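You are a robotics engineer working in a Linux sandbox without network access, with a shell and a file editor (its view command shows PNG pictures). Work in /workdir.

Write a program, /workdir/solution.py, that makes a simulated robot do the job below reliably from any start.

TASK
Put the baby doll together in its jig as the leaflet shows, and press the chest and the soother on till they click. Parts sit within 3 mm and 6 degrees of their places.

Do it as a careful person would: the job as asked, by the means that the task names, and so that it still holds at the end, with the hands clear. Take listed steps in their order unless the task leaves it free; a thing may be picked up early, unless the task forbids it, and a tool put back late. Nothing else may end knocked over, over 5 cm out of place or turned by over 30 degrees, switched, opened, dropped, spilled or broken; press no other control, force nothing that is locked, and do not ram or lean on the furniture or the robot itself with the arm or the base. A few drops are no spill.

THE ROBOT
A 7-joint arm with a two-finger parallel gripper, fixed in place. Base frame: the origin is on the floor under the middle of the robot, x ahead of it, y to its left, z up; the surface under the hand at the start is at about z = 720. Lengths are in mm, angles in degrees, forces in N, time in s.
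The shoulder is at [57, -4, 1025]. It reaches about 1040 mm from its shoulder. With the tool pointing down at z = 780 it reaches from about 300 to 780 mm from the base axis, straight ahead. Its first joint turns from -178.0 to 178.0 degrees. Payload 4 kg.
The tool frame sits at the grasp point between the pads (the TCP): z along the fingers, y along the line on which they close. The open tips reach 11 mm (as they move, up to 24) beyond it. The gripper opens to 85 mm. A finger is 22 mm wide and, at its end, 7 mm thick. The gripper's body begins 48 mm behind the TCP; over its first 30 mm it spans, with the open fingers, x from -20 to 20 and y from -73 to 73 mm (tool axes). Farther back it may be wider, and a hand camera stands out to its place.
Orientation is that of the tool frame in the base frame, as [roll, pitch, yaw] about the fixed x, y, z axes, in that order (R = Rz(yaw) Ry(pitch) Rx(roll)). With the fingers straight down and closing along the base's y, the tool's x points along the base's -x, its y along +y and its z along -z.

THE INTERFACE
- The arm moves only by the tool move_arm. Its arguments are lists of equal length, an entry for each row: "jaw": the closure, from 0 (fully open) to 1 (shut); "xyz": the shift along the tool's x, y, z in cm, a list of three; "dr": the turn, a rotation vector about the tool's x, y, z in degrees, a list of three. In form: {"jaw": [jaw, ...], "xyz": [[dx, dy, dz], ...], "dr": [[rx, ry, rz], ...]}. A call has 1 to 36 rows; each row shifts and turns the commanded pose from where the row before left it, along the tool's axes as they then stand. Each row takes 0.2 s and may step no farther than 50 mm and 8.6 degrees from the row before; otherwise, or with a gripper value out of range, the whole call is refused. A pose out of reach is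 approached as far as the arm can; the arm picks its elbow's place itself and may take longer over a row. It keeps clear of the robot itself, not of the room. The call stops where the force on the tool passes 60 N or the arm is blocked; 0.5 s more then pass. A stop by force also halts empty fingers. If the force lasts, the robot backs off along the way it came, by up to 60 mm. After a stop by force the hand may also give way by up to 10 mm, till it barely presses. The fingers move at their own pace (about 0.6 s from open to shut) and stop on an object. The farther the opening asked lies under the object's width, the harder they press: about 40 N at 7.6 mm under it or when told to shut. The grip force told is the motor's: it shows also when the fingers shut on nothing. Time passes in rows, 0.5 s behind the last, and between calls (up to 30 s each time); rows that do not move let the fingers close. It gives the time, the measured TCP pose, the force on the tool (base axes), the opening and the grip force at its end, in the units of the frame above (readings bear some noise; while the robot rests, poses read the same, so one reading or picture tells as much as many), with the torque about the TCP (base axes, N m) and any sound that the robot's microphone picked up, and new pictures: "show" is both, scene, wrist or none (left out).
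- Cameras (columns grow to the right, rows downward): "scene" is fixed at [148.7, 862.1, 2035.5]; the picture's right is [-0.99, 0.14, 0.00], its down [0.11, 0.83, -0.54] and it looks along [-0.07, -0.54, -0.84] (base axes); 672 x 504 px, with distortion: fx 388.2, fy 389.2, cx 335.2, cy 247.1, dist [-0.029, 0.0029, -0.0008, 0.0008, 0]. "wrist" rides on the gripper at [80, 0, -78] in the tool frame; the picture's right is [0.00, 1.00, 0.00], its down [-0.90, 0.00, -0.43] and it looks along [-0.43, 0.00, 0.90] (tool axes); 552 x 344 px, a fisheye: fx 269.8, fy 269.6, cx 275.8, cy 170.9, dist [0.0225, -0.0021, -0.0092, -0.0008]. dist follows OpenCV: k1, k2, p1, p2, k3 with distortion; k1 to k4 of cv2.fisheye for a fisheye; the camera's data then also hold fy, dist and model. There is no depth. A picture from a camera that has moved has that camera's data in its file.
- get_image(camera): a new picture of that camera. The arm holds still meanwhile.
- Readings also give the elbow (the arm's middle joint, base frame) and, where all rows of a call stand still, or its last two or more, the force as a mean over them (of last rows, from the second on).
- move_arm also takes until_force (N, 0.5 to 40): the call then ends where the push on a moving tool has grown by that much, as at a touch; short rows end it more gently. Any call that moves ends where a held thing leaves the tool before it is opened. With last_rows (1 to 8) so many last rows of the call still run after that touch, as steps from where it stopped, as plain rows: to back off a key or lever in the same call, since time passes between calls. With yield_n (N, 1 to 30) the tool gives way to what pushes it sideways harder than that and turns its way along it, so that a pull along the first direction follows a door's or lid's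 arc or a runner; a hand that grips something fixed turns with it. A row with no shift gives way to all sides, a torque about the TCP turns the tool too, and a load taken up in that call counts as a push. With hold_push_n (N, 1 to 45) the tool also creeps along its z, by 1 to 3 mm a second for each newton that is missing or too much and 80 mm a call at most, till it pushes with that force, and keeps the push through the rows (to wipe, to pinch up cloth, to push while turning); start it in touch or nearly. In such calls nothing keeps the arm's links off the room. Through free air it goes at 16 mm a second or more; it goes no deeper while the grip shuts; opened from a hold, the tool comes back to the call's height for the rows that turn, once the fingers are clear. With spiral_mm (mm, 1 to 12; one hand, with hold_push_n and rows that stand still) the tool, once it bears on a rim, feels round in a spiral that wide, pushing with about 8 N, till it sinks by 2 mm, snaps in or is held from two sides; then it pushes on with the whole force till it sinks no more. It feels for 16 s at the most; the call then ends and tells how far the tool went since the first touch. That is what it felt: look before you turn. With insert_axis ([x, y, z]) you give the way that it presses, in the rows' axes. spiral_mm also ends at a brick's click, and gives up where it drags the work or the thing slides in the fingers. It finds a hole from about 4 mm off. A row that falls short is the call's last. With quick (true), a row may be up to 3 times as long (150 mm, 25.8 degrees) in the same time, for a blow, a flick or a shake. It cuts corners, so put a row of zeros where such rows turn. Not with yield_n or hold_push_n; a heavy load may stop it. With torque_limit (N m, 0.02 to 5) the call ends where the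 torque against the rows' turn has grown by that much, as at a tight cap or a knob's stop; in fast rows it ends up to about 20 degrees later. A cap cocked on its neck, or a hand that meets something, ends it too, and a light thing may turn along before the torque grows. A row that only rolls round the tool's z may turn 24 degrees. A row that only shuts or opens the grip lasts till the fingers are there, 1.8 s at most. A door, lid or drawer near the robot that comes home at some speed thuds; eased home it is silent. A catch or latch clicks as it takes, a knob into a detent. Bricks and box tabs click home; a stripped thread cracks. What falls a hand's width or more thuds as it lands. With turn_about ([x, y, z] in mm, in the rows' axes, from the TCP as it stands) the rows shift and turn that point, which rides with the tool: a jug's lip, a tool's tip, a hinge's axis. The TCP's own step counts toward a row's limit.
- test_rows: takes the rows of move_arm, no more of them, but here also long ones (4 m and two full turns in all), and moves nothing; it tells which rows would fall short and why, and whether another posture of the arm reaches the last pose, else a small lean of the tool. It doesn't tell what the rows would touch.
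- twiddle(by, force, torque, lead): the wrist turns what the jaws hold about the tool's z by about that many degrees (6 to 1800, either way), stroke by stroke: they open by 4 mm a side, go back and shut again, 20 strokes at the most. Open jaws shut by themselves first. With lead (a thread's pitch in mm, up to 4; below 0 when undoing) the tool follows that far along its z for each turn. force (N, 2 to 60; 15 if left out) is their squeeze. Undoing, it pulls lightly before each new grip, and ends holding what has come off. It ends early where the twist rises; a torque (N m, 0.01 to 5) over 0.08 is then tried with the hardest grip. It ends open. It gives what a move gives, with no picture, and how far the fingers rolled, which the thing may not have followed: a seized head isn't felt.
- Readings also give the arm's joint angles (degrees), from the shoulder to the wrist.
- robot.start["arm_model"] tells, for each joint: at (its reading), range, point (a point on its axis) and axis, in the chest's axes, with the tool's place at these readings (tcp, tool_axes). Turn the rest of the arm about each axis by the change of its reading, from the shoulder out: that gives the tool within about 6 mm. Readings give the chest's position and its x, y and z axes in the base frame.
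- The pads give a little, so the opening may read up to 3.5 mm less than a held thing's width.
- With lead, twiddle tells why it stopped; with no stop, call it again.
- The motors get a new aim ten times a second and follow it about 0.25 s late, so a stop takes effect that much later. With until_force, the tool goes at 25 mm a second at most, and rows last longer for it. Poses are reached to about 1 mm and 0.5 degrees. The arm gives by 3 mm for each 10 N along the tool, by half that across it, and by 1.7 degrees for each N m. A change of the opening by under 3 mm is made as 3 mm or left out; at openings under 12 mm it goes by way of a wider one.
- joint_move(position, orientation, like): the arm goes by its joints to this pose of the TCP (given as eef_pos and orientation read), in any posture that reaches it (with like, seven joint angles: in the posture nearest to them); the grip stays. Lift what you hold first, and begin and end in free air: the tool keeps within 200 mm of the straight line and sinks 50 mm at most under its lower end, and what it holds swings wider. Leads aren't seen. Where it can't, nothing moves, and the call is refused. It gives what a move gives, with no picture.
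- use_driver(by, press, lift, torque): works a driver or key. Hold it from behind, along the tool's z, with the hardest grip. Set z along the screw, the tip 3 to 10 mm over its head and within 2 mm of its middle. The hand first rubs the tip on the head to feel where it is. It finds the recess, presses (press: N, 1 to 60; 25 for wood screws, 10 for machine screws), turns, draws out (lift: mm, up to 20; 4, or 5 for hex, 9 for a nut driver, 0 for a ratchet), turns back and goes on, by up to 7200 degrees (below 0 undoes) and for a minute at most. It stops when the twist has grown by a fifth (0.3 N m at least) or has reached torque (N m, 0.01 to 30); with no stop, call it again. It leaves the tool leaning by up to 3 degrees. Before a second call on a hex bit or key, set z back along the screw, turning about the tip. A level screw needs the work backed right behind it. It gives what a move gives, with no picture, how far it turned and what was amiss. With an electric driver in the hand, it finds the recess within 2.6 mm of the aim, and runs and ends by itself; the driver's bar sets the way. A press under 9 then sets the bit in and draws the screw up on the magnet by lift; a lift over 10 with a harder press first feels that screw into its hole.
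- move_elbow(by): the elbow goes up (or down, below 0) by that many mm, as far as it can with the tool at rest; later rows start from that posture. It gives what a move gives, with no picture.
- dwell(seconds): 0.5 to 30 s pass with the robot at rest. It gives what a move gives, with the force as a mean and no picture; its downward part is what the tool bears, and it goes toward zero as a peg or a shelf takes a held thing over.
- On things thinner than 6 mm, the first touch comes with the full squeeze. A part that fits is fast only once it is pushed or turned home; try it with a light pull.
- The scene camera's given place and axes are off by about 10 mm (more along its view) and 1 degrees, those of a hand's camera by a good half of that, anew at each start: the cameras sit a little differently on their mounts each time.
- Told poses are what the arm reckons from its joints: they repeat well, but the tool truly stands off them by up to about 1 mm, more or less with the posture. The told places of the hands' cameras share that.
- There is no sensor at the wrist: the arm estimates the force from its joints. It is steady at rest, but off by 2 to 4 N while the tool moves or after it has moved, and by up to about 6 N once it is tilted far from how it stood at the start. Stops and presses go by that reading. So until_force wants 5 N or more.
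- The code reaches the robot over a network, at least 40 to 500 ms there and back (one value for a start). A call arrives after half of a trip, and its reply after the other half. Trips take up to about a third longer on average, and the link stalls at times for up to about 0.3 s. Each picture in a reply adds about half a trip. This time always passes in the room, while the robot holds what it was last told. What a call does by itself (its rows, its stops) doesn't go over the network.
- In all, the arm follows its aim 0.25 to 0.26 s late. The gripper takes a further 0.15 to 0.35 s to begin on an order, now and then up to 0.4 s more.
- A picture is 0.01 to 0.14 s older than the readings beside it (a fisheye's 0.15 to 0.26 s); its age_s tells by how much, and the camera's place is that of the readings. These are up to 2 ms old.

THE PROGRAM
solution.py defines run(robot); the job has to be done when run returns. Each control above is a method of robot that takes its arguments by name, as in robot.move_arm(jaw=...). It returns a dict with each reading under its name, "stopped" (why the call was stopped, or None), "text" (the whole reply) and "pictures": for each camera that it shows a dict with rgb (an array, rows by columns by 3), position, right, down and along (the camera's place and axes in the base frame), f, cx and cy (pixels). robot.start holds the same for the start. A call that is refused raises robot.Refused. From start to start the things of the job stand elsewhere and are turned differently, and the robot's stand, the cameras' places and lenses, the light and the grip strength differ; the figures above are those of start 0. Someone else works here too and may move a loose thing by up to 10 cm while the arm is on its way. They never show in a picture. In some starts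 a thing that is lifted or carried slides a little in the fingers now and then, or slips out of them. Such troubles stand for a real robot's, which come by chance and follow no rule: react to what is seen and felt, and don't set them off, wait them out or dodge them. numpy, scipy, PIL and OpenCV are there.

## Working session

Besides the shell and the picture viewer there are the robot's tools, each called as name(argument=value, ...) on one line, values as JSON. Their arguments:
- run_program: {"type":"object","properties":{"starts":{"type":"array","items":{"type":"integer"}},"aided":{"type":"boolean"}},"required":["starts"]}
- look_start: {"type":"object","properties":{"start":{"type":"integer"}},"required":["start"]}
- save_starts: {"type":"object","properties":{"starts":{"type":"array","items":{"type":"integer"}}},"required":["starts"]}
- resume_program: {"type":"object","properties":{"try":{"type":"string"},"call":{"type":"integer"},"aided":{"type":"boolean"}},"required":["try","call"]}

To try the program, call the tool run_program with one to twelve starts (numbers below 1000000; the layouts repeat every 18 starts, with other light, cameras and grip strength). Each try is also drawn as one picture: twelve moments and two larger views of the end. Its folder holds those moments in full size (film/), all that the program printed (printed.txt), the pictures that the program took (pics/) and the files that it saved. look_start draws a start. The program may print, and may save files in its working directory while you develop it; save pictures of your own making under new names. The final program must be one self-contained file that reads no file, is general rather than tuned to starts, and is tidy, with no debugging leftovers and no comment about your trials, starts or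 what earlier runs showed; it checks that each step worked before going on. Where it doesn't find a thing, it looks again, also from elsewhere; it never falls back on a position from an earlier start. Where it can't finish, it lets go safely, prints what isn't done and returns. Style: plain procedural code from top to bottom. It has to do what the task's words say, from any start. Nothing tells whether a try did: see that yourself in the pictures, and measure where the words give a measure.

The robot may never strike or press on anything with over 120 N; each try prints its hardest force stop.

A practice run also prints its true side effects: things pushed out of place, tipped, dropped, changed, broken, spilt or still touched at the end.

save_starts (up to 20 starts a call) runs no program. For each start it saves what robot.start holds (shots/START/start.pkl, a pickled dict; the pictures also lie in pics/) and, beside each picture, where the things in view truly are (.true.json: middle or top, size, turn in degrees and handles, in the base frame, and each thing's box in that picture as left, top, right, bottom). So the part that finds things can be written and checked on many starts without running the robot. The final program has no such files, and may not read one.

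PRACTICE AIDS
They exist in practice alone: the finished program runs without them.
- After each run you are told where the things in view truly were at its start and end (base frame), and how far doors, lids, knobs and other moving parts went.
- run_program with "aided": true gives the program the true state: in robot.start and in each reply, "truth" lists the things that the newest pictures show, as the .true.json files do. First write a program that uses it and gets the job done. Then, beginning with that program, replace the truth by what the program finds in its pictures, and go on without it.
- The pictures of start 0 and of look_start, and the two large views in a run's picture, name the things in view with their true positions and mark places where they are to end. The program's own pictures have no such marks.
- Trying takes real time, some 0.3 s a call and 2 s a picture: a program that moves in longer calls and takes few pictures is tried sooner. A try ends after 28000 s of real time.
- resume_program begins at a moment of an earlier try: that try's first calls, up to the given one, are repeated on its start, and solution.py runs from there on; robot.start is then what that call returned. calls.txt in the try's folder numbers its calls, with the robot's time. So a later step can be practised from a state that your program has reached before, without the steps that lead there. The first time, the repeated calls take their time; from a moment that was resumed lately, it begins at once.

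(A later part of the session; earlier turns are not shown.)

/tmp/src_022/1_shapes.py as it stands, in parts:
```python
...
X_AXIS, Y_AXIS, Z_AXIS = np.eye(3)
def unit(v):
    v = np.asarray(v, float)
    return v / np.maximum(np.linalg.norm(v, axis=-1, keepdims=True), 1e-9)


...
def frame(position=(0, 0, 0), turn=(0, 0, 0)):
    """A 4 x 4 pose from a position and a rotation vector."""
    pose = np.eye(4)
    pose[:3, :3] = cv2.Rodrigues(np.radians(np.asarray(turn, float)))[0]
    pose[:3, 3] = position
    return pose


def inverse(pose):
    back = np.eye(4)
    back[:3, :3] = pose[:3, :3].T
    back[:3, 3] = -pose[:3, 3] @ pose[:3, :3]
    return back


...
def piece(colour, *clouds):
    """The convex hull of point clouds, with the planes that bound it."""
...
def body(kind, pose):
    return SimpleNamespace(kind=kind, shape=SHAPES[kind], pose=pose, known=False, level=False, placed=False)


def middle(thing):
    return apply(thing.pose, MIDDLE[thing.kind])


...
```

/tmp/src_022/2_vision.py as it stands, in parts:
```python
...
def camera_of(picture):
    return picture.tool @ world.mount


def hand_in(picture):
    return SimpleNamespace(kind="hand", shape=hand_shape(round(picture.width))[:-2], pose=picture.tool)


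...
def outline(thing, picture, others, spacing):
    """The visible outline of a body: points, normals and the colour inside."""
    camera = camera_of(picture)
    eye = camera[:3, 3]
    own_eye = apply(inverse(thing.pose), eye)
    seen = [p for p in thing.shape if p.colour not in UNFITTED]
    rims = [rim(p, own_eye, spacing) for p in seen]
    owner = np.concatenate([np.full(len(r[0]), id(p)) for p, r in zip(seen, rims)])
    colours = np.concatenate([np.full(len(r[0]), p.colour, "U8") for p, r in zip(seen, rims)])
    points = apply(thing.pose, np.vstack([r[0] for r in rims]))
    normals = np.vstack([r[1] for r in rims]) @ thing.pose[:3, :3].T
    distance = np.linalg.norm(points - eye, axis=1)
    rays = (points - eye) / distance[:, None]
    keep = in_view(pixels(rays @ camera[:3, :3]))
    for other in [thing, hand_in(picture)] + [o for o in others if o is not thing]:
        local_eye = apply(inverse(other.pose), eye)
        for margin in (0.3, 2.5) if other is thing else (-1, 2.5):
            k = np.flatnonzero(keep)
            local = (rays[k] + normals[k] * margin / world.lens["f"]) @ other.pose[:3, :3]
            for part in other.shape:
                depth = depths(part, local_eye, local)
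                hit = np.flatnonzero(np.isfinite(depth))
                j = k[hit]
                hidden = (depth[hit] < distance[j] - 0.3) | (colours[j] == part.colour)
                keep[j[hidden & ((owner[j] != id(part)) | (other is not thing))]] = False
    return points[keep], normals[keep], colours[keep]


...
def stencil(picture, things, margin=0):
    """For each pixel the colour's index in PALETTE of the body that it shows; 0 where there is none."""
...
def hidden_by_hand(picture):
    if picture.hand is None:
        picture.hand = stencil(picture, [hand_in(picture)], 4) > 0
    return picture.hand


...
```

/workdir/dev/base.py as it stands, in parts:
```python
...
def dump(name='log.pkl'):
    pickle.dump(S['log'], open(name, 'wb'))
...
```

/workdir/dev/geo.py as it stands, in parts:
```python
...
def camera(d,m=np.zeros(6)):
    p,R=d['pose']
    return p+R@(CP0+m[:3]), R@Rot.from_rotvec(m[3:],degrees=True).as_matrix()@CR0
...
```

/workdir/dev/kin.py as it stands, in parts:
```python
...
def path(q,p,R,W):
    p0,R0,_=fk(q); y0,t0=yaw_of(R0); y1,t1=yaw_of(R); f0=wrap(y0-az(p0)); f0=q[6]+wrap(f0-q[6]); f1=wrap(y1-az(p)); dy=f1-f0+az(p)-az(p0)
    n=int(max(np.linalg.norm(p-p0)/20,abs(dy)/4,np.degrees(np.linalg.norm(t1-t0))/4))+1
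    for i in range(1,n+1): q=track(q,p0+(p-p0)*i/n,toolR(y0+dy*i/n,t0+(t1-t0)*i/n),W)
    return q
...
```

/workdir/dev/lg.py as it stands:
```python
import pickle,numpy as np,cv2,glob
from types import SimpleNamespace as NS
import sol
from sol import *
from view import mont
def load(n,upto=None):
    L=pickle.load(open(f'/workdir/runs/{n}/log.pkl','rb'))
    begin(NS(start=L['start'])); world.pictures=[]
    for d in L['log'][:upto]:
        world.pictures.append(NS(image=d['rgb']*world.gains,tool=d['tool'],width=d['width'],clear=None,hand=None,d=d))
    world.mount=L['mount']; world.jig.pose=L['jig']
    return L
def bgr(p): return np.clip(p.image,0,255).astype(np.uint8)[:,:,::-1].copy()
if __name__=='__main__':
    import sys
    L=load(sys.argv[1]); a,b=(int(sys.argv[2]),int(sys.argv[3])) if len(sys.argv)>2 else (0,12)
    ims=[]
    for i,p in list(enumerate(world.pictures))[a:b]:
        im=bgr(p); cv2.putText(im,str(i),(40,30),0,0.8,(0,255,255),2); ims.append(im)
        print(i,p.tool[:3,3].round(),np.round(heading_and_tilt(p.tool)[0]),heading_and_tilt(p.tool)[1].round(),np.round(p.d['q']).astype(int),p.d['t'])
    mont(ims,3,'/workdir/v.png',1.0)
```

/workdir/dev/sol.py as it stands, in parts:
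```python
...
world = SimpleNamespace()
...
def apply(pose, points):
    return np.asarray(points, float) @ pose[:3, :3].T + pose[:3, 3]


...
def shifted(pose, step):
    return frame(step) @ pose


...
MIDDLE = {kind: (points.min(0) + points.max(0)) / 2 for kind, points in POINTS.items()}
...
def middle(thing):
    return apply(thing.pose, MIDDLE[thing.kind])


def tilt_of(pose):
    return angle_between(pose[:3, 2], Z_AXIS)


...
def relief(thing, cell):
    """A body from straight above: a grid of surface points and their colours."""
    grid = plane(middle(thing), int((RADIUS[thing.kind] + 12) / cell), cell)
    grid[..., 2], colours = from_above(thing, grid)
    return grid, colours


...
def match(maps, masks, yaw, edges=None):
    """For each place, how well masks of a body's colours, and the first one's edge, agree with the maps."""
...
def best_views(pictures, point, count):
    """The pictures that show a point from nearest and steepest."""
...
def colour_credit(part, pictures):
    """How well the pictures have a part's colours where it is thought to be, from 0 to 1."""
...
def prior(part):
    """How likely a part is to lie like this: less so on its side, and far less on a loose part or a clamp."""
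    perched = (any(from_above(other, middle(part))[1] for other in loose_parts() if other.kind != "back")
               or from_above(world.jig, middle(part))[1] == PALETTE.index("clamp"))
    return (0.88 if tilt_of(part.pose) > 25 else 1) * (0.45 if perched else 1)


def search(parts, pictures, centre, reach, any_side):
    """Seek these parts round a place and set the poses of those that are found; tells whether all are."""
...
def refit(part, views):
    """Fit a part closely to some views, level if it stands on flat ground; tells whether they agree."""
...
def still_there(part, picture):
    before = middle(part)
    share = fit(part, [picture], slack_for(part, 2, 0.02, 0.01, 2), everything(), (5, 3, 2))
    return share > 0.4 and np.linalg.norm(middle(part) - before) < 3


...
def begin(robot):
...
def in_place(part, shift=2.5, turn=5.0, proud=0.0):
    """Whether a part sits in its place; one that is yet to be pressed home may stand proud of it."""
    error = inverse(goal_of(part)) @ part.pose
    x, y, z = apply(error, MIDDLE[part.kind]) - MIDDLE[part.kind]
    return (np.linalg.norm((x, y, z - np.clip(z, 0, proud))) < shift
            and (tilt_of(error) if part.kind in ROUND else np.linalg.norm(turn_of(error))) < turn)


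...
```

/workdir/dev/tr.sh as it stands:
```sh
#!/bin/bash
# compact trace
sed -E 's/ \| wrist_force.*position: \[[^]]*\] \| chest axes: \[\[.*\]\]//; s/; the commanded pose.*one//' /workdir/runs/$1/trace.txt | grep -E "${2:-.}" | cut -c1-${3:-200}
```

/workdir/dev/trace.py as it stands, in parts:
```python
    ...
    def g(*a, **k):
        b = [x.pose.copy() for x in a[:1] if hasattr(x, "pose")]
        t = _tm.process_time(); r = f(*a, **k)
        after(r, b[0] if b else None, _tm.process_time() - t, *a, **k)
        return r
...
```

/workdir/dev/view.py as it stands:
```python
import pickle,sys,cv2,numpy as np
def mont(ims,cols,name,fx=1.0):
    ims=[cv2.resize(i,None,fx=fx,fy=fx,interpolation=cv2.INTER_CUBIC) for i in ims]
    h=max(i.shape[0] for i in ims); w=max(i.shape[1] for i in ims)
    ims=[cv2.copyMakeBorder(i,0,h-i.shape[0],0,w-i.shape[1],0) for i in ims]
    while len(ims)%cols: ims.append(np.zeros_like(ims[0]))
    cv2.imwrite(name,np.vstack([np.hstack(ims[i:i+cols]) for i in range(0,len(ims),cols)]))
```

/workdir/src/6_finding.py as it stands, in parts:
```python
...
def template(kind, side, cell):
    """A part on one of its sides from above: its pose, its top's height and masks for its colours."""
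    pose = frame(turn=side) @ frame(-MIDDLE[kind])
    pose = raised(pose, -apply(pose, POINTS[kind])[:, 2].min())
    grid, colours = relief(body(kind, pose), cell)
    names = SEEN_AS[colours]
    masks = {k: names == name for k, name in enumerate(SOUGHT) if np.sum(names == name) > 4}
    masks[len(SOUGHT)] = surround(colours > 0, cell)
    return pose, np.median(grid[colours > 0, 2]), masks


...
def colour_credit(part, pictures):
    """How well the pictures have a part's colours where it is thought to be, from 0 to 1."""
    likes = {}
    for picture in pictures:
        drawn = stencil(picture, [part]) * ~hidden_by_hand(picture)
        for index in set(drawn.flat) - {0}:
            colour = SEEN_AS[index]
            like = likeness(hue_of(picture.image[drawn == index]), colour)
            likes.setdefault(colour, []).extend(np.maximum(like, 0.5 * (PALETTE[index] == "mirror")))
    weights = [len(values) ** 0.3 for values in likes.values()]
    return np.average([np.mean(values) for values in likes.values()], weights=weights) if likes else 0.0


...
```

```bash
cd /workdir; dev/tr.sh 023_start43 "" 170 | tail -32; dev/tr.sh 023_start40 "" 170 | head -30;  dev/tr.sh 023_start50 "" 170 | head -30; cat dev/h10.py dev/pv.py
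```

```text
[243 p31]   fit set_level weight 2 sc 0.54 mv [-0.2, -0.3, -0.0] [0.0, -0.0, 0.0] ERR [0.7, -0.6, -0.0] yaw  truetilt 180
[246 p32] SEARCH 130 True True 1s weight True t0 ERR [0.9, -0.4, -2.5] yaw  truetilt 180
[246 p32]   fit refit weight 3 sc 0.76 mv [0.1, 0.0, -0.0] [-0.0, -0.1, 0.0] ERR [0.9, -0.4, -2.5] yaw  truetilt 180
[246 p32]   fit set_level weight 3 sc 0.47 mv [-0.4, -0.1, -0.0] [0.0, 0.0, -0.0] ERR [0.5, -0.5, -0.0] yaw  truetilt 180
[257 p34]   fit refit weight 2 sc 0.00 mv [0.0, 0.0, 0.0] [0.0, 0.0, 0.0] ERR [-18.5, -50.5, -0.0] yaw  truetilt 180
[257 p34]   fit set_level weight 2 sc 0.00 mv [0.0, 0.0, 0.0] [0.0, 0.0, 0.0] ERR [-18.5, -50.5, -0.0] yaw  truetilt 180
[261 p35] SEARCH 130 True True 1s weight True t0 ERR [-0.3, -0.2, -1.5] yaw  truetilt 180
[272 p37]   fit refit weight 2 sc 0.82 mv [0.1, -0.1, -0.5] [-0.0, -0.1, -0.0] ERR [-0.2, -0.3, -2.0] yaw  truetilt 180
[272 p37]   fit set_level weight 2 sc 0.62 mv [-0.2, -0.2, -0.0] [0.0, -0.0, 0.0] ERR [-0.4, -0.5, -0.0] yaw  truetilt 180
[272 p37] EXAM weight True  at [479.0, -220.0, 733.0] tilt 180
[312 p43] WEXP judged down ERR [-0.4, -0.5, -0.0] yaw  truetilt 180 [13.2, 12.97] [13.2, 13.3, 13.3, 13.13, 13.13, 13.42]
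[312 p43] PLAN weight aside 1.5s cost 0 pick [469.0, -236.0, 744.0] h60 t60 grip [18.7, -0.0, 2.2] place [510.0, -246.0, 746.0] h-90 t48 parttilt 72
[322 p44]   fit still_there weight 1 sc 0.60 mv [-0.5, 0.2, -0.0] [0.0, -0.0, -0.0] ERR [-0.9, -0.3, -0.0] yaw  truetilt 180
[328 p44] PICK weight True w 15.7 f 29.9
[342 p44]   lower [0.2, -0.72, -0.08] F [1.3, -3.2, 1.2] w 15.7
[358 p46]   fit refit weight 2 sc 0.49 mv [-0.1, 1.6, -2.3] [7.2, 0.3, -0.2] ERR [0.2, -0.2, 0.9] yaw  truetilt 90
[364 p47] SEARCH 130 True False 1s weight False t65 ERR [0.2, -0.2, 0.9] yaw  truetilt 90
[364 p47] FORGET weight examine
[375 p50] SEARCH 240 True True 3s weight True t88 ERR [-0.3, 0.0, -0.9] yaw  truetilt 90
[386 p52]   fit refit weight 2 sc 0.60 mv [0.5, 0.2, -0.2] [-2.0, 0.0, 0.8] ERR [0.2, 0.2, -1.1] yaw  truetilt 90
[392 p53] SEARCH 130 True False 1s weight False t90 ERR [0.2, 0.2, -1.1] yaw  truetilt 90
[392 p53] FORGET weight examine
[403 p56] SEARCH 240 True True 3s weight True t88 ERR [-0.2, 0.4, -0.5] yaw  truetilt 90
[414 p58]   fit refit weight 2 sc 0.61 mv [0.5, -0.2, -0.5] [-3.4, 0.1, 0.5] ERR [0.3, 0.2, -1.1] yaw  truetilt 90
[420 p59] SEARCH 130 True False 1s weight False t92 ERR [0.3, 0.2, -1.1] yaw  truetilt 90
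[420 p59] FORGET weight examine
[431 p62] SEARCH 240 True True 3s weight True t89 ERR [-0.1, 0.2, -0.7] yaw  truetilt 90
[442 p64]   fit refit weight 2 sc 0.58 mv [0.3, 0.0, -0.7] [-2.0, 0.1, 0.6] ERR [0.2, 0.3, -1.4] yaw  truetilt 90
[448 p65] SEARCH 130 True False 1s weight False t91 ERR [0.2, 0.3, -1.4] yaw  truetilt 90
[448 p65] FORGET weight examine
[458 p68] SEARCH 240 True True 3s weight True t88 ERR [0.0, 0.2, -0.9] yaw  truetilt 90
[458 p68] EXAM weight False  at [510.0, -229.0, 727.0] tilt 88
[35 p6] CAL 0.84 [657.9, 42.8, 720.2] r[0.0, -0.0, -90.0] [73.9, -1.0, -77.2]
[58 p12] CAL 0.85 [657.9, 42.8, 720.1] r[-0.0, -0.0, -90.0] [73.9, -1.0, -77.2]
[58 p12] SEARCH 480 False True 16s
[84 p14]   fit refit weight 2 sc 0.85 mv [0.2, -0.2, -0.3] [0.0, -0.1, 0.0] ERR [0.6, 0.1, -1.2] yaw  truetilt 0
[88 p15] SEARCH 130 True True 2s weight True t0 ERR [0.6, 0.0, -1.1] yaw  truetilt 0
[88 p15]   fit refit weight 3 sc 0.90 mv [0.0, 0.0, -0.0] [0.0, -0.1, 0.0] ERR [0.6, 0.1, -1.1] yaw  truetilt 0
[88 p15] EXAM weight True  at [729.0, -145.0, 744.0] tilt 0
[126 p21] WEXP judged up ERR [0.6, 0.1, -1.1] yaw  truetilt 0 [14.78, 13.78, 14.22] [14.53, 15.1, 13.98, 13.95, 14.18, 14.78]
[126 p21] PLAN weight aside 4.9s cost 0 pick [729.0, -126.0, 755.0] h-90 t60 grip [18.7, -0.0, 2.2] place [480.0, -286.0, 746.0] h-90 t48 parttilt 72
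[139 p22]   fit still_there weight 1 sc 0.82 mv [-0.4, -0.9, -0.0] [-0.0, 0.0, 0.0] ERR [0.2, -0.8, -1.1] yaw  truetilt 0
[145 p22] PICK weight True w 15.6 f 31.8
[157 p22]   lower [-1.41, 1.21, -0.33] F [-0.2, 1.2, 1.3] w 15.6
[171 p24]   fit refit weight 2 sc 0.62 mv [0.1, -0.7, -3.7] [-13.0, -0.0, 0.4] ERR [-0.2, -0.5, -0.6] yaw  truetilt 90
[175 p25] SEARCH 130 True True 1s weight True t89 ERR [-0.3, -0.2, -1.3] yaw  truetilt 90
[175 p25]   fit refit weight 3 sc 0.62 mv [-0.0, -0.0, 0.0] [-0.6, -0.0, -0.1] ERR [-0.3, -0.2, -1.3] yaw  truetilt 90
[175 p25] EXAM weight True  at [479.0, -269.0, 727.0] tilt 90
[175 p25] PLAN weight aside 1.5s cost 0 pick [479.0, -252.0, 748.0] h90 t30 grip [20.7, -0.0, 30.4] place [480.0, -291.0, 750.0] h90 t60 parttilt 0
[190 p26]   fit still_there weight 1 sc 0.70 mv [-0.1, -1.5, 0.0] [-0.0, -0.0, 0.0] ERR [-0.4, -1.8, -1.3] yaw  truetilt 90
[196 p26] PICK weight True w 16.0 f 31.9
[206 p26]   lower [-0.81, -0.03, -1.4] F [-1.1, 3.2, 1.1] w 16.0
[217 p26]   posture [-36.0, 30.0, -1.0, 84.0, 0.0, 66.0, 95.0]
[224 p28]   fit refit weight 2 sc 0.84 mv [0.4, -1.4, 0.5] [-0.0, -0.1, -0.0] ERR [-0.3, -0.4, -0.7] yaw  truetilt 180
[224 p28]   fit set_level weight 2 sc 0.80 mv [-0.0, 0.0, -0.0] [-0.0, -0.0, 0.0] ERR [-0.3, -0.3, 0.1] yaw  truetilt 180
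[224 p28] EXAM weight True  at [480.0, -271.0, 733.0] tilt 180
[259 p34] WEXP judged down ERR [-0.3, -0.3, 0.1] yaw  truetilt 180 [13.18, 13.1] [13.33, 13.33, 13.2, 13.22, 13.17, 13.48]
[259 p34] PLAN weight aside 1.3s cost 0 pick [480.0, -253.0, 744.0] h-91 t60 grip [18.7, -0.0, 2.2] place [480.0, -286.0, 746.0] h-90 t48 parttilt 72
[267 p35]   fit still_there weight 1 sc 0.65 mv [0.2, 0.5, -0.0] [-0.0, -0.0, 0.0] ERR [-0.1, 0.2, 0.1] yaw  truetilt 180
[273 p35] PICK weight True w 15.6 f 32.2
[284 p35]   lower [0.34, 0.38, 0.23] F [-2.1, 1.3, 2.1] w 15.6
[299 p37]   fit refit weight 2 sc 0.47 mv [0.5, 1.5, -2.8] [7.5, 0.4, -0.7] ERR [0.9, -0.1, 0.8] yaw  truetilt 90
[35 p6] CAL 0.9 [708.0, 192.0, 720.0] r[0.0, -0.0, -90.0] [72.8, -3.3, -77.6]
[63 p12] CAL 0.89 [708.1, 192.0, 719.9] r[0.0, -0.0, -90.1] [72.8, -3.1, -77.6]
[63 p12] SEARCH 480 False False 15s weight False t0 ERR [-530.0, -64.0, -720.0] yaw  truetilt 0
[63 p12] SEARCH 480 True True 9s weight True t89 ERR [322.6, -202.8, -7.0] yaw  truetilt 0
[98 p14]   fit refit weight 2 sc 0.75 mv [0.2, -0.1, -1.2] [-0.1, -1.2, 2.2] ERR [0.8, -1.0, -3.2] yaw  truetilt 90
[104 p15] SEARCH 130 True True 1s weight True t93 ERR [0.6, -0.8, -2.4] yaw  truetilt 90
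[104 p15]   fit refit weight 3 sc 0.65 mv [0.0, 0.0, 0.1] [-0.0, 0.1, -0.4] ERR [0.7, -0.7, -2.2] yaw  truetilt 90
[104 p15] EXAM weight True  at [853.0, -139.0, 726.0] tilt 87
[104 p15] PLAN weight aside 3.8s cost 0 pick [843.0, -139.0, 747.0] h-179 t15 grip [21.0, -0.0, 23.5] place [551.0, -216.0, 749.0] h60 t60 parttilt 12
[122 p16]   fit still_there weight 1 sc 0.38 mv [0.2, 0.1, 0.0] [0.0, -0.0, 0.0] ERR [0.9, -0.6, -2.2] yaw  truetilt 90
[122 p16] PICK weight False w 27.2 f 0.1
[136 p18]   fit refit weight 2 sc 0.73 mv [-0.7, 0.0, 0.3] [0.1, -3.3, 1.1] ERR [0.2, -0.6, -1.9] yaw  truetilt 90
[142 p19] SEARCH 130 True True 1s weight True t90 ERR [0.7, -0.6, -1.8] yaw  truetilt 90
[142 p19]   fit refit weight 3 sc 0.67 mv [-0.0, 0.0, 0.1] [-0.0, 0.1, -0.7] ERR [0.7, -0.6, -1.7] yaw  truetilt 90
[142 p19] EXAM weight True  at [853.0, -139.0, 726.0] tilt 90
[142 p19] PLAN weight aside 3.0s cost 0 pick [840.0, -139.0, 748.0] h-179 t18 grip [21.8, -0.0, 25.9] place [551.0, -216.0, 751.0] h60 t60 parttilt 12
[159 p20]   fit still_there weight 1 sc 0.48 mv [0.8, -0.0, 0.0] [0.0, -0.0, 0.0] ERR [1.5, -0.6, -1.7] yaw  truetilt 90
[166 p20] PICK weight True w 15.5 f 36.8
[187 p20]   lower [-0.18, -1.53, -1.29] F [-0.3, -0.3, 2.8] w 15.5
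[201 p22]   fit refit weight 2 sc 0.29 mv [-0.1, -0.8, 12.8] [0.0, -0.0, 0.0] 
[207 p23] SEARCH 130 True True 2s weight True t0 
[207 p23]   fit refit weight 3 sc 0.80 mv [0.0, 0.1, 0.2] [-0.1, -0.0, 0.0] 
[207 p23]   fit set_level weight 3 sc 0.67 mv [-0.1, 0.2, -0.0] [-0.0, 0.0, -0.0] 
[207 p23] EXAM weight True  at [558.0, -206.0, 733.0] tilt 180
[247 p29] WEXP judged down  [12.97, 13.03, 13.02] [13.27, 13.18, 13.28, 13.25, 13.07, 13.48]
[247 p29] PLAN weight aside 1.5s cost 0 pick [558.0, -188.0, 744.0] h-90 t60 grip [18.7, -0.0, 2.2] place [490.0, -206.0, 746.0] h-90 t48 parttilt 72
[257 p30]   fit still_there weight 1 sc 0.59 mv [0.1, -0.4, -0.0] [-0.0, -0.0, 0.0] 
[264 p30] PICK weight True w 16.0 f 36.8
[275 p30]   lower [0.42, 0.83, 0.04] F [-0.6, -2.3, 1.6] w 16.0
[290 p32]   fit refit weight 2 sc 0.47 mv [0.7, 1.6, -3.2] [-2.4, 0.5, -1.7] ERR [0.1, 0.4, -0.0] yaw  truetilt 90
from lg import *
import sys,time,sol
def at(run,n,kind,k=None):
    L=load(run); pics=world.pictures; d=L['log'][n+1]; world.mount=d['mount']; world.jig.pose=d['jig']
    for p,(_,pose) in zip(world.parts,d['parts']): p.pose=pose.copy(); p.known=True
    for p in world.parts: p.placed=in_place(p,5,15,4)
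    world.pictures=pics[1:n+1]; world.views=pics[n-2:n+1]
    world.reply=dict(world.reply); world.reply['joint angles']=L['log'][n]['q']; world.aim=L['log'][n]['tool']
    return min((p for p in world.parts if p.kind==kind and not p.placed),key=lambda p:np.linalg.norm(middle(p)-L['log'][n]['tool'][:3,3])),L
def desc(pl):
    if not pl: return 'None'
    pick=tool_for(pl.hold,pl.hold.part.pose); place=tool_for(pl.hold,pl.goal)
    return f"pick {pick[:3,3].round()} h{heading_and_tilt(pick)[0]:.0f} t{180-tilt_of(pick):.0f} w{pl.hold.width} grip {inverse(pl.hold.pose)[:3,3].round()} place {place[:3,3].round()} t{180-tilt_of(place):.0f} parttilt {tilt_of(pl.goal):.0f} out {unit(pl.goal[:2,2])@outward(place[:3,3])[:2]:.1f}"
if __name__=='__main__':
    for run,n,kind in (('020_start112',85,'weight'),('020_start21',215,'soother'),('020_start113',196,'soother'),('020_start113',224,'soother'),('020_start115',224,'soother'),('020_start115',52,'weight'),('018_start23',343,'soother'),('018_start21',311,'soother'),('019_start101',68,'drum')):
        p,_=at(run,n,kind); t=time.time(); print(run,n,kind,round(tilt_of(p.pose)),desc(plan_transfer(p)),round(time.time()-t),flush=True)
    for run,n,reach in (('020_start117',66,240),('020_start117',69,130),('020_start115',69,130)):
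        p,L=at(run,n,'weight'); c=[apply(L['log'][k]['parts'][world.parts.index(p)][1],MIDDLE['weight']) for k in (n,)][0]
        c={66:np.array((540,70,750.)),69:c}[n] if '117' in run else np.array((676,-154,750.))
        print(run,n,search([p],world.views,c,reach,True),middle(p).round(),round(tilt_of(p.pose)),[t['centre'] for t in L['log'][n]['truth'] if 'weight' in t['name']])
from lg import *
import sys
ims=[]
for a in sys.argv[1:]:
    r,*ks=a.split(':'); load(r)
    for k in ks:
        im=bgr(world.pictures[int(k)]); cv2.putText(im,r[4:]+' '+k,(40,30),0,0.6,(0,255,255),2); ims.append(im)
mont(ims,3,'/workdir/v.png',1.0)
```

```bash
cd /workdir/dev; python3 pv.py 023_start42:22:23:24:25:26:27 023_start43:45:46:47
```

```text
(no output)
```

View /workdir/v.png

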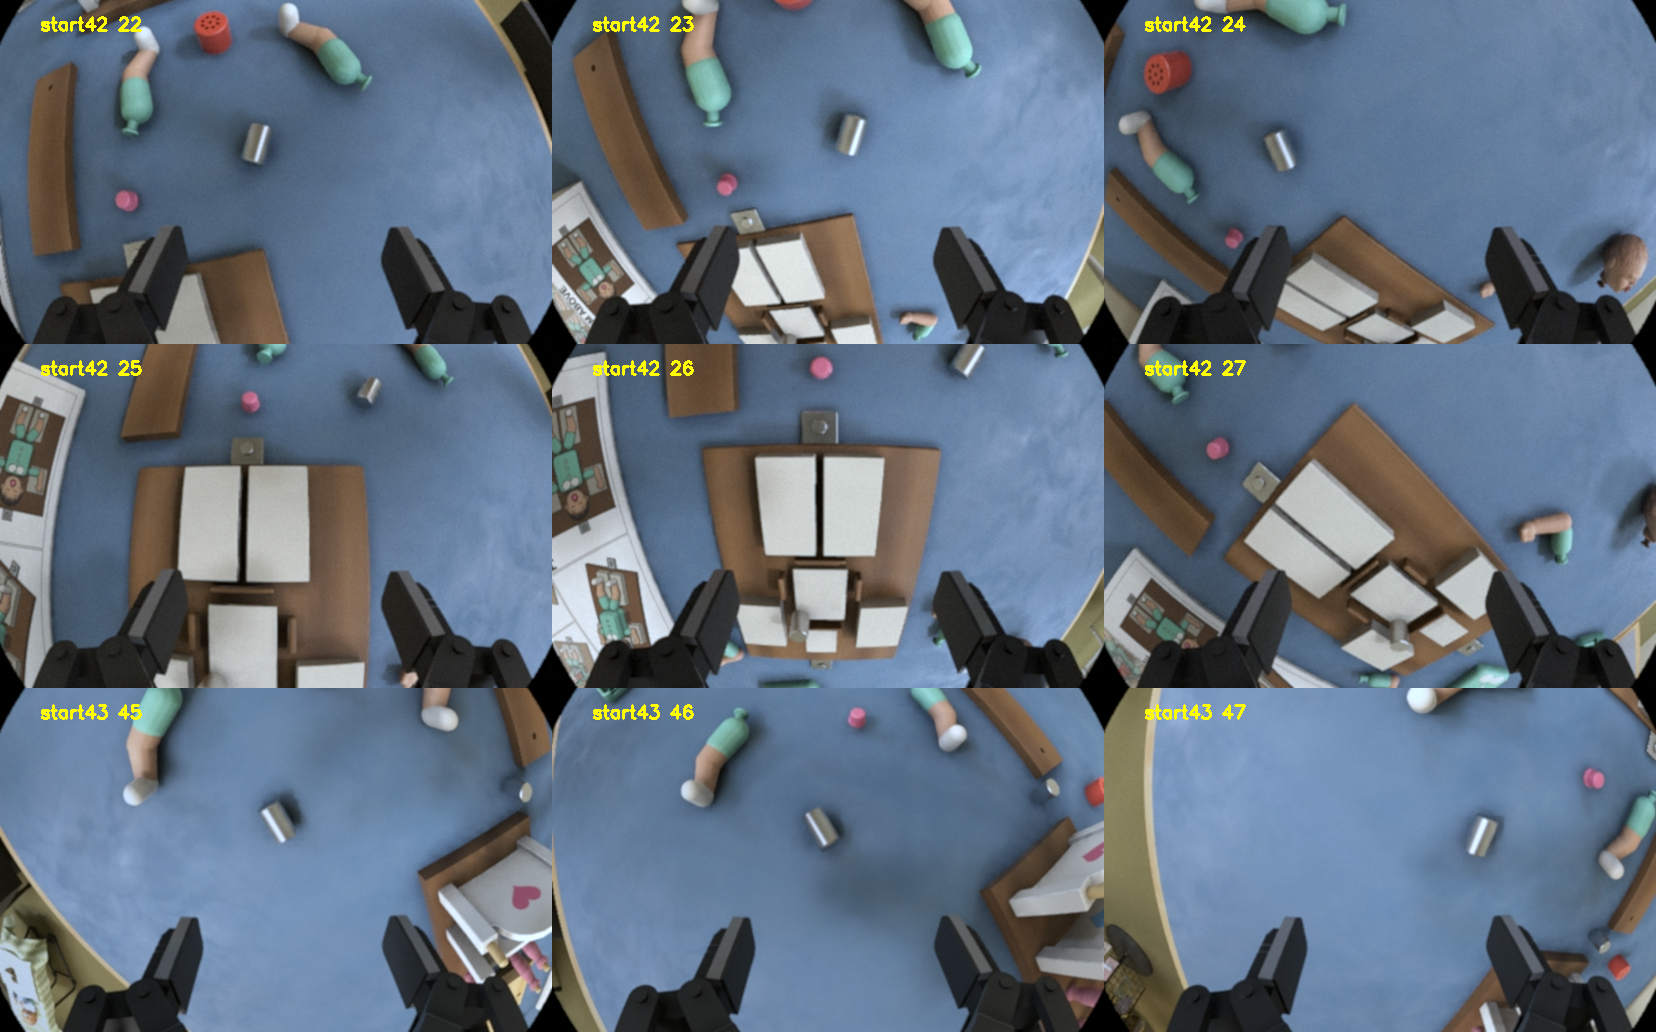

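```bash
cd /workdir/dev; cat h19.py; cat lg.py; cat > h26.py <<'EOF'
from h10 import *
import sol
def dbg(run,n,nv=3,reach=130):
    L=load(run); pics=world.pictures; d=L['log'][n]; world.mount=d['mount']; world.jig.pose=d['jig']
    for p,(_,pose) in zip(world.parts,d['parts']): p.pose=pose.copy(); p.known=True
    views=pics[n-nv+1:n+1]
    ts=[t for k in range(n-nv+1,n+1) for t in L['log'][k]['truth'] if 'weight' in t['name'] and abs(t['tilt']-90)<10]
    tc=np.array(ts[-1]['centre'])
    p=min((p for p in world.parts if p.kind=='weight'),key=lambda p:np.linalg.norm(middle(p)-tc))
    oj=sol.judge; out=[]
    def j(g,pictures):
        before=middle(g); r=oj(g,pictures); vs=best_views(pictures,middle(g),4)
        cc=colour_credit(g,vs); out.append((round(r,2),'cc',round(cc,2),'edges',round(r/max(cc,1e-3),2),'d',(middle(g)-tc).round(1),'tilt',round(tilt_of(g.pose)),'prior',prior(g))); return r
    sol.judge=j; oc=sol.candidates; sc=[]
    def c(*a):
        for s,pose in oc(*a):
            sc.append((round(float(s),2),(apply(pose,MIDDLE['weight'])-tc).round(),round(tilt_of(pose)))); yield s,pose
    sol.candidates=c
    r=search([p],views,middle(p),reach,True); sol.judge=oj; sol.candidates=oc
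    print(run,n,r,(middle(p)-tc).round(1))
    print('  ',sorted(sc,key=lambda s:-s[0])[:6])
    for o in sorted(out,key=lambda o:-o[0])[:4]: print('    ',*o)
for a in (('023_start42',24),('023_start43',47),('023_start43',53),('023_start37',24),('023_start45',24)): dbg(*a)
EOF
python3 h26.py
```

```text
from h10 import *
import re,os
from multiprocessing import Pool
NAMES = {"doll back": "back", "doll chest": "chest", "doll head": "head", "left doll arm": "left arm", "right doll arm": "right arm",
          "left doll leg": "left leg", "right doll leg": "right leg", "steel weight": "weight", "voice drum": "drum", "soother": "soother"}
def cases(run):
    out=[]; last=None
    for l in open(f'/workdir/runs/{run}/trace.txt'):
        m=re.match(r'\[\d+ p(\d+)\] SEARCH 130 True (True|False) \d+s ((?:left |right )?\w+) ',l)
        if m:
            e=re.search(r'ERR (\[.*?\])',l); key=(m.group(3),)
            out.append((int(m.group(1)),m.group(3),m.group(2)=='True',eval(e.group(1)) if e else None))
    return out
def job(run):
    res=[]; L=load(run); pics=world.pictures; seen=set()
    for n,kind,was,err in cases(run):
        if n+1>=len(L['log']): continue
        d,d0=L['log'][n+1],L['log'][n]; world.mount=d['mount']; world.jig.pose=d['jig']
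        for p,(_,pose) in zip(world.parts,d0['parts']): p.pose=pose.copy(); p.known=True
        for p in world.parts: p.placed=in_place(p,5,15,4)
        views=pics[n-2:n+1]
        aim=np.mean([camera_of(v)[:3,3] for v in views[:2]],0)
        p=min((p for p in world.parts if p.kind==kind),key=lambda p:np.linalg.norm((middle(p)-aim)[:2])+200*p.placed); p.placed=False
        trs=[t for k in range(n-2,n+1) for t in L['log'][k]['truth'] or [] if NAMES.get(t['name'])==kind]
        trs=[t for t in trs if all(np.linalg.norm(middle(q)-t['centre'])>8 for q in world.parts if q is not p and q.kind==kind)]
        c=middle(p); tr=trs[-1] if trs else None
        key=(kind,tuple(np.round(np.array(tr['centre'])/4)) if tr else n)
        if key in seen: continue
        seen.add(key)
        near=tr is not None and abs((np.array(tr['centre'])-c)[:2]).max()<115
        ok=search([p],views,c,130,True)
        e=np.linalg.norm(middle(p)-tr['centre']) if tr and ok else None
        good=ok and e is not None and e<(5 if kind in ROUND else 12)
        rf=good and refit(p,views)
        tag='good' if good and rf else 'norefit' if good else 'WRONG' if ok else 'MISS' if near else 'absent'
        jt=(apply(inverse(world.jig.pose),tr['centre']).round().tolist(),tr['tilt']) if tr else None
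        res.append((tag,run,n,kind,jt,None if e is None else round(e),round(tilt_of(p.pose)),'was',was,None if err is None else round(np.linalg.norm(err))))
    return res
if __name__=='__main__':
    runs=[r for r in sorted(os.listdir('/workdir/runs')) if r[:3] in sys.argv[1:] and os.path.exists(f'/workdir/runs/{r}/log.pkl')]
    import collections; C=collections.Counter()
    with Pool(2) as P:
        for res in P.imap(job,runs):
            for r in res:
                C[r[0]]+=1
                if r[0] not in('good','absent'): print(*r,flush=True)
    print(C)
import pickle,numpy as np,cv2,glob
from types import SimpleNamespace as NS
import sol
from sol import *
from view import mont
def load(n,upto=None):
    L=pickle.load(open(f'/workdir/runs/{n}/log.pkl','rb'))
    begin(NS(start=L['start'])); world.pictures=[]
    for d in L['log'][:upto]:
        world.pictures.append(NS(image=d['rgb']*world.gains,tool=d['tool'],width=d['width'],clear=None,hand=None,d=d))
    world.mount=L['mount']; world.jig.pose=L['jig']
    return L
def bgr(p): return np.clip(p.image,0,255).astype(np.uint8)[:,:,::-1].copy()
if __name__=='__main__':
    import sys
    L=load(sys.argv[1]); a,b=(int(sys.argv[2]),int(sys.argv[3])) if len(sys.argv)>2 else (0,12)
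    ims=[]
    for i,p in list(enumerate(world.pictures))[a:b]:
        im=bgr(p); cv2.putText(im,str(i),(40,30),0,0.8,(0,255,255),2); ims.append(im)
        print(i,p.tool[:3,3].round(),np.round(heading_and_tilt(p.tool)[0]),heading_and_tilt(p.tool)[1].round(),np.round(p.d['q']).astype(int),p.d['t'])
    mont(ims,3,'/workdir/v.png',1.0)
023_start42 24 False [ 0.1 -0.4 -1.4]
   [(0.72, array([ 0., -0.,  0.]), 90), (0.64, array([93., 48.,  0.]), 90), (0.57, array([93., 46.,  0.]), 90), (0.53, array([  68., -111.,    5.]), 0), (0.53, array([78., 24., 23.]), 0), (0.53, array([90., 46.,  0.]), 90)]
     0.42 cc 1.0 edges 0.42 d [78.9 80.7  7.2] tilt 88 prior 0.88
     0.4 cc 0.75 edges 0.53 d [ 0.2 -0.3 -1.2] tilt 89 prior 0.88
     0.4 cc 0.76 edges 0.52 d [ 0.3 -0.  -1.1] tilt 90 prior 0.88
     0.32 cc 0.87 edges 0.37 d [95.1 50.3  1.5] tilt 96 prior 0.396
023_start43 47 False [ 0.2 -0.2  0.9]
   [(0.69, array([-1., -0., -0.]), 90), (0.55, array([-66.,  66.,   5.]), 0), (0.54, array([-48.,  87.,  12.]), 90), (0.53, array([  92., -116.,   12.]), 90), (0.5, array([  75., -107.,   23.]), 0), (0.47, array([  90., -114.,    5.]), 0)]
     0.39 cc 0.74 edges 0.52 d [ 0.1  0.  -0.7] tilt 90 prior 0.88
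     0.36 cc 0.97 edges 0.37 d [  98.8 -117.6   14.2] tilt 95 prior 0.88
     0.36 cc 0.93 edges 0.38 d [  95.8 -122.3   14.1] tilt 91 prior 0.88
     0.29 cc 0.72 edges 0.4 d [ 3.2 -0.5  0.9] tilt 60 prior 0.88
023_start43 53 True [ 0.2  0.2 -1.1]
   [(0.7, array([ 0.,  0., -0.]), 90), (0.59, array([  87., -114.,   18.]), 90), (0.56, array([-66.,  66.,   5.]), 0), (0.56, array([  80., -109.,   17.]), 0), (0.52, array([-48.,  86.,   6.]), 90), (0.46, array([ 102., -121.,   -0.]), 90)]
     0.41 cc 0.74 edges 0.55 d [ 0.2  0.2 -1.1] tilt 89 prior 0.88
     0.39 cc 0.73 edges 0.53 d [ 0.2  0.2 -1.1] tilt 89 prior 0.88
     0.33 cc 0.99 edges 0.33 d [ 103.  -120.     8.5] tilt 90 prior 0.88
     0.18 cc 0.72 edges 0.24 d [  77.4 -107.7   18.5] tilt 0 prior 1
023_start37 24 True [-0.8  0.3 -0.8]
   [(0.67, array([-2.,  0., -0.]), 90), (0.58, array([107.,  62.,  18.]), 90), (0.57, array([ 94., -10.,  -0.]), 90), (0.53, array([ 89., -34.,   5.]), 0), (0.52, array([110.,  62.,  18.]), 90), (0.48, array([-13., 111.,   5.]), 0)]
     0.43 cc 0.72 edges 0.6 d [-0.8  0.3 -0.8] tilt 90 prior 0.88
     0.37 cc 0.72 edges 0.52 d [-0.8  0.3 -0.9] tilt 88 prior 0.88
     0.29 cc 0.68 edges 0.42 d [106.8  64.4  15.9] tilt 92 prior 0.88
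     0.28 cc 0.71 edges 0.39 d [115.5  62.3  18.7] tilt 92 prior 0.88
023_start45 24 False [1.5 0.1 2.8]
   [(0.73, array([106., -37.,  23.]), 0), (0.71, array([-0.,  0.,  0.]), 90), (0.67, array([121., -37.,  18.]), 90), (0.58, array([121., -36.,  11.]), 0), (0.56, array([121., -37.,  18.]), 90), (0.54, array([-105.,  -91.,   23.]), 0)]
     0.39 cc 0.77 edges 0.5 d [-0.2  0.  -1. ] tilt 87 prior 0.88
     0.36 cc 0.99 edges 0.36 d [ 90.4 -94.8  19.5] tilt 94 prior 0.88
     0.35 cc 0.99 edges 0.35 d [ 107.8 -102.1    6.9] tilt 90 prior 0.88
     0.32 cc 0.77 edges 0.41 d [ 1.2 -0.3  2.3] tilt 48 prior 0.88
```

```bash
cd /workdir; python3 - <<'EOF'
p='src/1_shapes.py'; s=open(p).read()
s=s.replace('''def middle(thing):''','''# The quarter of a weight's side that faces along x.
WEIGHT_BAND = [piece("steel", [(8 * np.cos(angle), 8 * np.sin(angle), z)
                               for angle in np.radians(range(-45, 46, 15)) for z in (1, 25)])]


def as_seen(thing, eye):
    """A body as it looks from the eye. A lying weight mirrors the ground, except in a band along it."""
    if thing.kind != "weight" or abs(thing.pose[2, 2]) > 0.5:
        return thing
    x, y = unit(apply(inverse(thing.pose), eye)[:2]) + unit(thing.pose[2, :2])
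    band = body("weight", thing.pose @ frame(turn=(0, 0, np.degrees(np.arctan2(y, x)))))
    band.shape = WEIGHT_BAND
    return band


def middle(thing):''')
open(p,'w').write(s)
p='src/2_vision.py'; s=open(p).read()
s=s.replace('''    eye = camera[:3, 3]
    own_eye = apply(inverse(thing.pose), eye)
    seen =''','''    eye = camera[:3, 3]
    thing, others = as_seen(thing, eye), [other for other in others if other is not thing]
    own_eye = apply(inverse(thing.pose), eye)
    seen =''')
s=s.replace('''hand_in(picture)] + [o for o in others if o is not thing]:''','''hand_in(picture)] + others:''')
open(p,'w').write(s)
p='src/6_finding.py'; s=open(p).read()
s=s.replace('''    grid, colours = relief(body(kind, pose), cell)
    names''','''    grid, colours = relief(as_seen(body(kind, pose), 1e4 * Z_AXIS), cell)
    names''')
s=s.replace('''        drawn = stencil(picture, [part]) * ~hidden_by_hand(picture)''','''        drawn = stencil(picture, [as_seen(part, camera_of(picture)[:3, 3])]) * ~hidden_by_hand(picture)''')
open(p,'w').write(s)
EOF
dev/build.sh dev/rec.py dev/trace.py; cd dev; python3 h26.py
```

```text
2135 solution.py
023_start42 24 True [ 2.3 -1.  -3. ]
   [(0.76, array([ 0., -0.,  0.]), 90), (0.59, array([62., 49., 18.]), 90), (0.58, array([80., 73., 12.]), 90), (0.57, array([78., 57.,  6.]), 90), (0.56, array([ 72., -86.,   0.]), 90), (0.55, array([80., 76.,  0.]), 90)]
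     0.67 cc 1.0 edges 0.68 d [90.5 82.9  1.4] tilt 89 prior 0.88
     0.6 cc 0.85 edges 0.7 d [ 2.1 -1.2 -2.7] tilt 88 prior 0.88
     0.58 cc 0.85 edges 0.68 d [ 2.3 -1.  -3. ] tilt 90 prior 0.88
     0.19 cc 0.73 edges 0.25 d [82.4 41.6  5.7] tilt 0 prior 1
023_start43 47 True [ 1.5 -0.3 -0.3]
   [(0.78, array([ 0., -0., -0.]), 90), (0.63, array([-48.,  85.,   6.]), 90), (0.57, array([  84., -114.,   18.]), 90), (0.55, array([-66.,  66.,   5.]), 0), (0.5, array([  75., -107.,   23.]), 0), (0.5, array([113.,  18.,  24.]), 90)]
     0.75 cc 0.87 edges 0.87 d [ 1.5 -0.3 -0.3] tilt 93 prior 0.88
     0.6 cc 0.86 edges 0.7 d [ 2.1  0.4 -1.5] tilt 88 prior 0.88
     0.48 cc 0.93 edges 0.51 d [120.1  16.   14.4] tilt 91 prior 0.88
     0.36 cc 0.93 edges 0.38 d [  95.3 -115.5    7. ] tilt 91 prior 0.88
023_start43 53 True [ 1.4 -0.1 -0.3]
   [(0.77, array([ 0.,  0., -0.]), 90), (0.68, array([  84., -114.,   18.]), 90), (0.63, array([-48.,  86.,   6.]), 90), (0.56, array([-66.,  66.,   5.]), 0), (0.56, array([  80., -109.,   17.]), 0), (0.53, array([  99., -120.,   -0.]), 90)]
     0.63 cc 0.86 edges 0.74 d [ 1.4 -0.1 -0.3] tilt 92 prior 0.88
     0.63 cc 0.86 edges 0.74 d [ 1.4 -0.1 -0.3] tilt 91 prior 0.88
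     0.51 cc 0.93 edges 0.55 d [120.9  16.   13.3] tilt 92 prior 0.88
     0.3 cc 0.98 edges 0.31 d [  99.9 -117.9   -1.2] tilt 88 prior 0.88
023_start37 24 True [ 1.2  0.7 -2.5]
   [(0.73, array([-1.,  0., -0.]), 90), (0.59, array([92., -9., -0.]), 90), (0.57, array([ 97., 117.,  -0.]), 90), (0.56, array([ 97., 101.,  -0.]), 90), (0.55, array([ 74., 110.,  18.]), 90), (0.54, array([-20., 108.,  24.]), 90)]
     0.7 cc 0.96 edges 0.73 d [108.5 103.3  -2.1] tilt 90 prior 0.88
     0.64 cc 0.96 edges 0.67 d [108.2 123.   -1.8] tilt 89 prior 0.88
     0.49 cc 0.79 edges 0.61 d [ 1.2  0.7 -2.5] tilt 89 prior 0.88
     0.47 cc 0.79 edges 0.59 d [ 1.1  0.2 -2.2] tilt 92 prior 0.88
023_start45 24 True [0.4 0.5 0. ]
   [(0.74, array([-0.,  0.,  0.]), 90), (0.73, array([106., -37.,  23.]), 0), (0.62, array([  75., -117.,    0.]), 90), (0.58, array([121., -36.,  11.]), 0), (0.57, array([  57., -112.,   18.]), 90), (0.55, array([109., -34.,  18.]), 90)]
     0.86 cc 0.96 edges 0.9 d [111.1 -98.3  -4.2] tilt 90 prior 0.88
     0.72 cc 0.98 edges 0.74 d [  85.4 -113.4   -2.7] tilt 93 prior 0.88
     0.7 cc 0.91 edges 0.77 d [0.4 0.5 0. ] tilt 92 prior 0.88
     0.6 cc 0.97 edges 0.62 d [  85.8 -103.4   -3.2] tilt 92 prior 0.88
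```

```bash
cd /workdir/dev; cat > h27.py <<'EOF'
# cache all weight search cases
from h10 import *
import os,re
out=[]
for run in [r for r in sorted(os.listdir('/workdir/runs')) if r[:3]>='015' and os.path.exists(f'/workdir/runs/{r}/log.pkl') and os.path.exists(f'/workdir/runs/{r}/trace.txt')]:
    lines=open(f'/workdir/runs/{run}/trace.txt').read().splitlines()
    cs=[(int(m.group(1)),int(m.group(2))) for m in (re.match(r'\[\d+ p(\d+)\] SEARCH (130|240) True \w+ \d+s weight ',l) for l in lines) if m]
    if not cs: continue
    L=pickle.load(open(f'/workdir/runs/{run}/log.pkl','rb')); log=L['log']
    if not any(d['truth'] for d in log[-3:]): continue
    begin(NS(start=L['start'])); seen={}
    for n,reach in cs:
        if n+1>=len(log): continue
        d,d0=log[n+1],log[n]
        parts=[(k,p.copy()) for k,p in d0['parts']]
        aim=np.mean([(v['tool']@d['mount'])[:3,3] for v in log[n-2:n+(reach==240)]],0)
        world.jig.pose=d['jig']
        for p,(_,pose) in zip(world.parts,parts): p.pose=pose.copy(); p.known=True
        for p in world.parts: p.placed=in_place(p,5,15,4)
        i=min((1,2),key=lambda i:np.linalg.norm((middle(world.parts[i])-aim)[:2])+200*world.parts[i].placed)
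        other=world.parts[3-i]
        trs=[t for k in range(max(n-6,0),n+1) for t in log[k]['truth'] or [] if 'weight' in t['name'] and np.linalg.norm(middle(other)-t['centre'])>8 and k>=n-2]
        tr=trs[-1] if trs else None
        key=(reach,tuple(np.round(np.array(tr['centre'])/4)) if tr else n//10)
        if key in seen: continue
        seen[key]=1
        hover=log[n+1] if 'pick_up' in log[n+1]['by'] else None
        out.append(dict(run=run,n=n,reach=reach,i=i,parts=parts,truth=tr,mount=d['mount'],jig=d['jig'],gains=world.gains,
            lens={k:(v if k!='rgb' else np.zeros((344,552,0))) for k,v in world.lens.items()},
            views=[dict(rgb=v['rgb'],tool=v['tool'],width=v['width']) for v in log[n-2:n+1]],
            hover=hover and dict(rgb=hover['rgb'],tool=hover['tool'],width=hover['width'])))
pickle.dump(out,open('/tmp/ws.pkl','wb'))
import collections
print(len(out),collections.Counter((d['reach'],d['truth'] and round(d['truth']['tilt']/45)*45) for d in out))
EOF
python3 h27.py; ls -la /tmp/ws.pkl
cat > h28.py <<'EOF'
from h10 import *
import sol,collections
from multiprocessing import Pool
data=pickle.load(open('/tmp/ws.pkl','rb'))
load('021_start117',1)
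def pic(d,v): return NS(image=v['rgb']*d['gains'],tool=v['tool'],width=v['width'],clear=None,hand=None)
def use(d):
    world.mount=d['mount']; world.jig.pose=d['jig']; world.lens=d['lens']
    for p,(_,pose) in zip(world.parts,d['parts']): p.pose=pose.copy(); p.known=pose[2,3]>100
    for p in world.parts: p.placed=in_place(p,5,15,4)
    p=world.parts[d['i']]; p.placed=False
    return p,[pic(d,v) for v in d['views']]
def job(k):
    d=data[k]; p,views=use(d); c=middle(p); tr=d['truth']
    near=tr is not None and abs((np.array(tr['centre'])-c)[:2]).max()<d['reach']-15
    p.pose=shifted(p.pose,(3,-3,4))
    ok=search([p],views,c,d['reach'],True)
    e=middle(p)-tr['centre'] if tr and ok else None
    good=e is not None and np.linalg.norm(e)<6
    rf=good and (d['reach']==240 or np.linalg.norm((middle(p)-c)[:2])>40 or refit(p,views))
    if good: e=middle(p)-tr['centre']
    st=None
    if good and rf and d['hover']:
        st=still_there(p,pic(d,d['hover'])); e2=middle(p)-tr['centre']
    tag='good' if good and rf else 'norefit' if good else 'WRONG' if ok and near else 'false' if ok else 'MISS' if near else 'absent'
    jt=(apply(inverse(world.jig.pose),tr['centre']).round().tolist(),tr['tilt']) if tr else None
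    return dict(k=k,tag=tag,jt=jt,e=e,st=st,e2=e2 if st else None,tilt=tilt_of(p.pose),lying=bool(tr and abs(tr['tilt']-90)<45))
if __name__=='__main__':
    with Pool(2) as P: R=P.map(job,range(len(data)),4)
    for r in R:
        d=data[r['k']]
        if r['tag'] not in ('good','absent') or r['st']==False: print(r['k'],d['run'],d['n'],d['reach'],r['tag'],r['jt'],None if r['e'] is None else r['e'].round(),round(r['tilt']),'still',r['st'])
    for ly in (True,False):
        S=[r for r in R if r['lying']==ly]; print('lying' if ly else 'other',collections.Counter(r['tag'] for r in S),'still',collections.Counter(r['st'] for r in S))
        for key in ('e','e2'):
            E=np.array([r[key] for r in S if r['tag']=='good' and r[key] is not None and data[r['k']]['reach']==130]); print('  ',key,E.mean(0).round(2),E.std(0).round(2),np.percentile(np.linalg.norm(E[:,:2],axis=1),[50,90,100]).round(1))
EOF
time python3 h28.py
```

```text
147 Counter({(130, 90): 74, (130, 0): 45, (240, 90): 12, (130, 180): 8, (130, None): 5, (130, 45): 2, (240, 45): 1})
-rw-r--r-- 1 agent agent 278510102 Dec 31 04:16 /tmp/ws.pkl
1 015_start14 38 130 false None None 0 still None
11 016_start8 33 130 WRONG ([60.0, -77.0, 13.0], 89) [ 75. -19.  -3.] 89 still None
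12 016_start8 61 130 false None None 0 still None
27 020_start112 58 240 WRONG ([59.0, 11.0, 24.0], 89) [157. -84.  -8.] 92 still None
35 020_start115 56 130 false None None 0 still None
39 020_start116 87 130 norefit ([82.0, -167.0, 13.0], 180) [-1. -0.  0.] 0 still None
41 020_start117 63 130 false ([66.0, -265.0, 8.0], 90) [235. -64.  14.] 97 still None
43 020_start21 26 130 WRONG ([67.0, 16.0, 24.0], 90) [14. -1. -1.] 89 still None
59 021_start115 67 130 WRONG ([152.0, 19.0, 8.0], 90) [ -26. -111.    5.] 0 still None
67 021_start117 95 130 norefit ([-162.0, -163.0, 13.0], 180) [ 0. -0. -0.] 0 still None
71 021_start25 29 240 false ([59.0, -341.0, 8.0], 90) [463. -53.   4.] 90 still None
77 022_start112 98 130 MISS ([-27.0, -42.0, 27.0], 90) None 14 still None
80 022_start117 91 130 WRONG ([2.0, -45.0, 20.0], 43) [ 44. -83. -13.] 88 still None
81 022_start117 94 240 WRONG ([2.0, -45.0, 20.0], 43) [ 2.  6. -7.] 0 still None
86 022_start20 107 130 MISS ([-28.0, -40.0, 27.0], 90) None 14 still None
108 022_start35 76 130 WRONG ([-28.0, -40.0, 27.0], 90) [ -87. -132.  -18.] 0 still None
110 022_start35 110 130 norefit ([-38.0, -170.0, 13.0], 180) [1. 0. 0.] 0 still None
113 023_start37 61 130 false None None 0 still None
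121 023_start40 25 130 MISS ([312.0, -179.0, 8.0], 90) None 85 still None
127 023_start43 32 130 norefit ([312.0, -198.0, 13.0], 180) [ 1. -1. -0.] 0 still None
131 023_start44 24 130 MISS ([191.0, -196.0, 8.0], 90) None 85 still None
141 023_start50 23 130 false None None 0 still None
lying Counter({'good': 75, 'WRONG': 5, 'MISS': 4, 'false': 2, 'absent': 1}) still Counter({None: 62, np.True_: 25})
   e [ 0.88 -0.38 -0.49] [1.05 0.84 1.19] [1.4 2.5 4.6]
   e2 [ 0.44 -0.43 -0.51] [1.13 0.56 0.77] [1.  1.9 3.4]
other Counter({'good': 49, 'false': 5, 'norefit': 4, 'WRONG': 2}) still Counter({None: 44, np.True_: 16})
   e [-0.05 -0.19 -0.1 ] [0.53 0.52 0.45] [0.6 1.1 1.9]
   e2 [ 0.17 -0.28  0.1 ] [0.61 0.48 0.33] [0.6 1.4 1.6]
real	2m5.100s
user	3m58.425s
sys	0m0.488s
```

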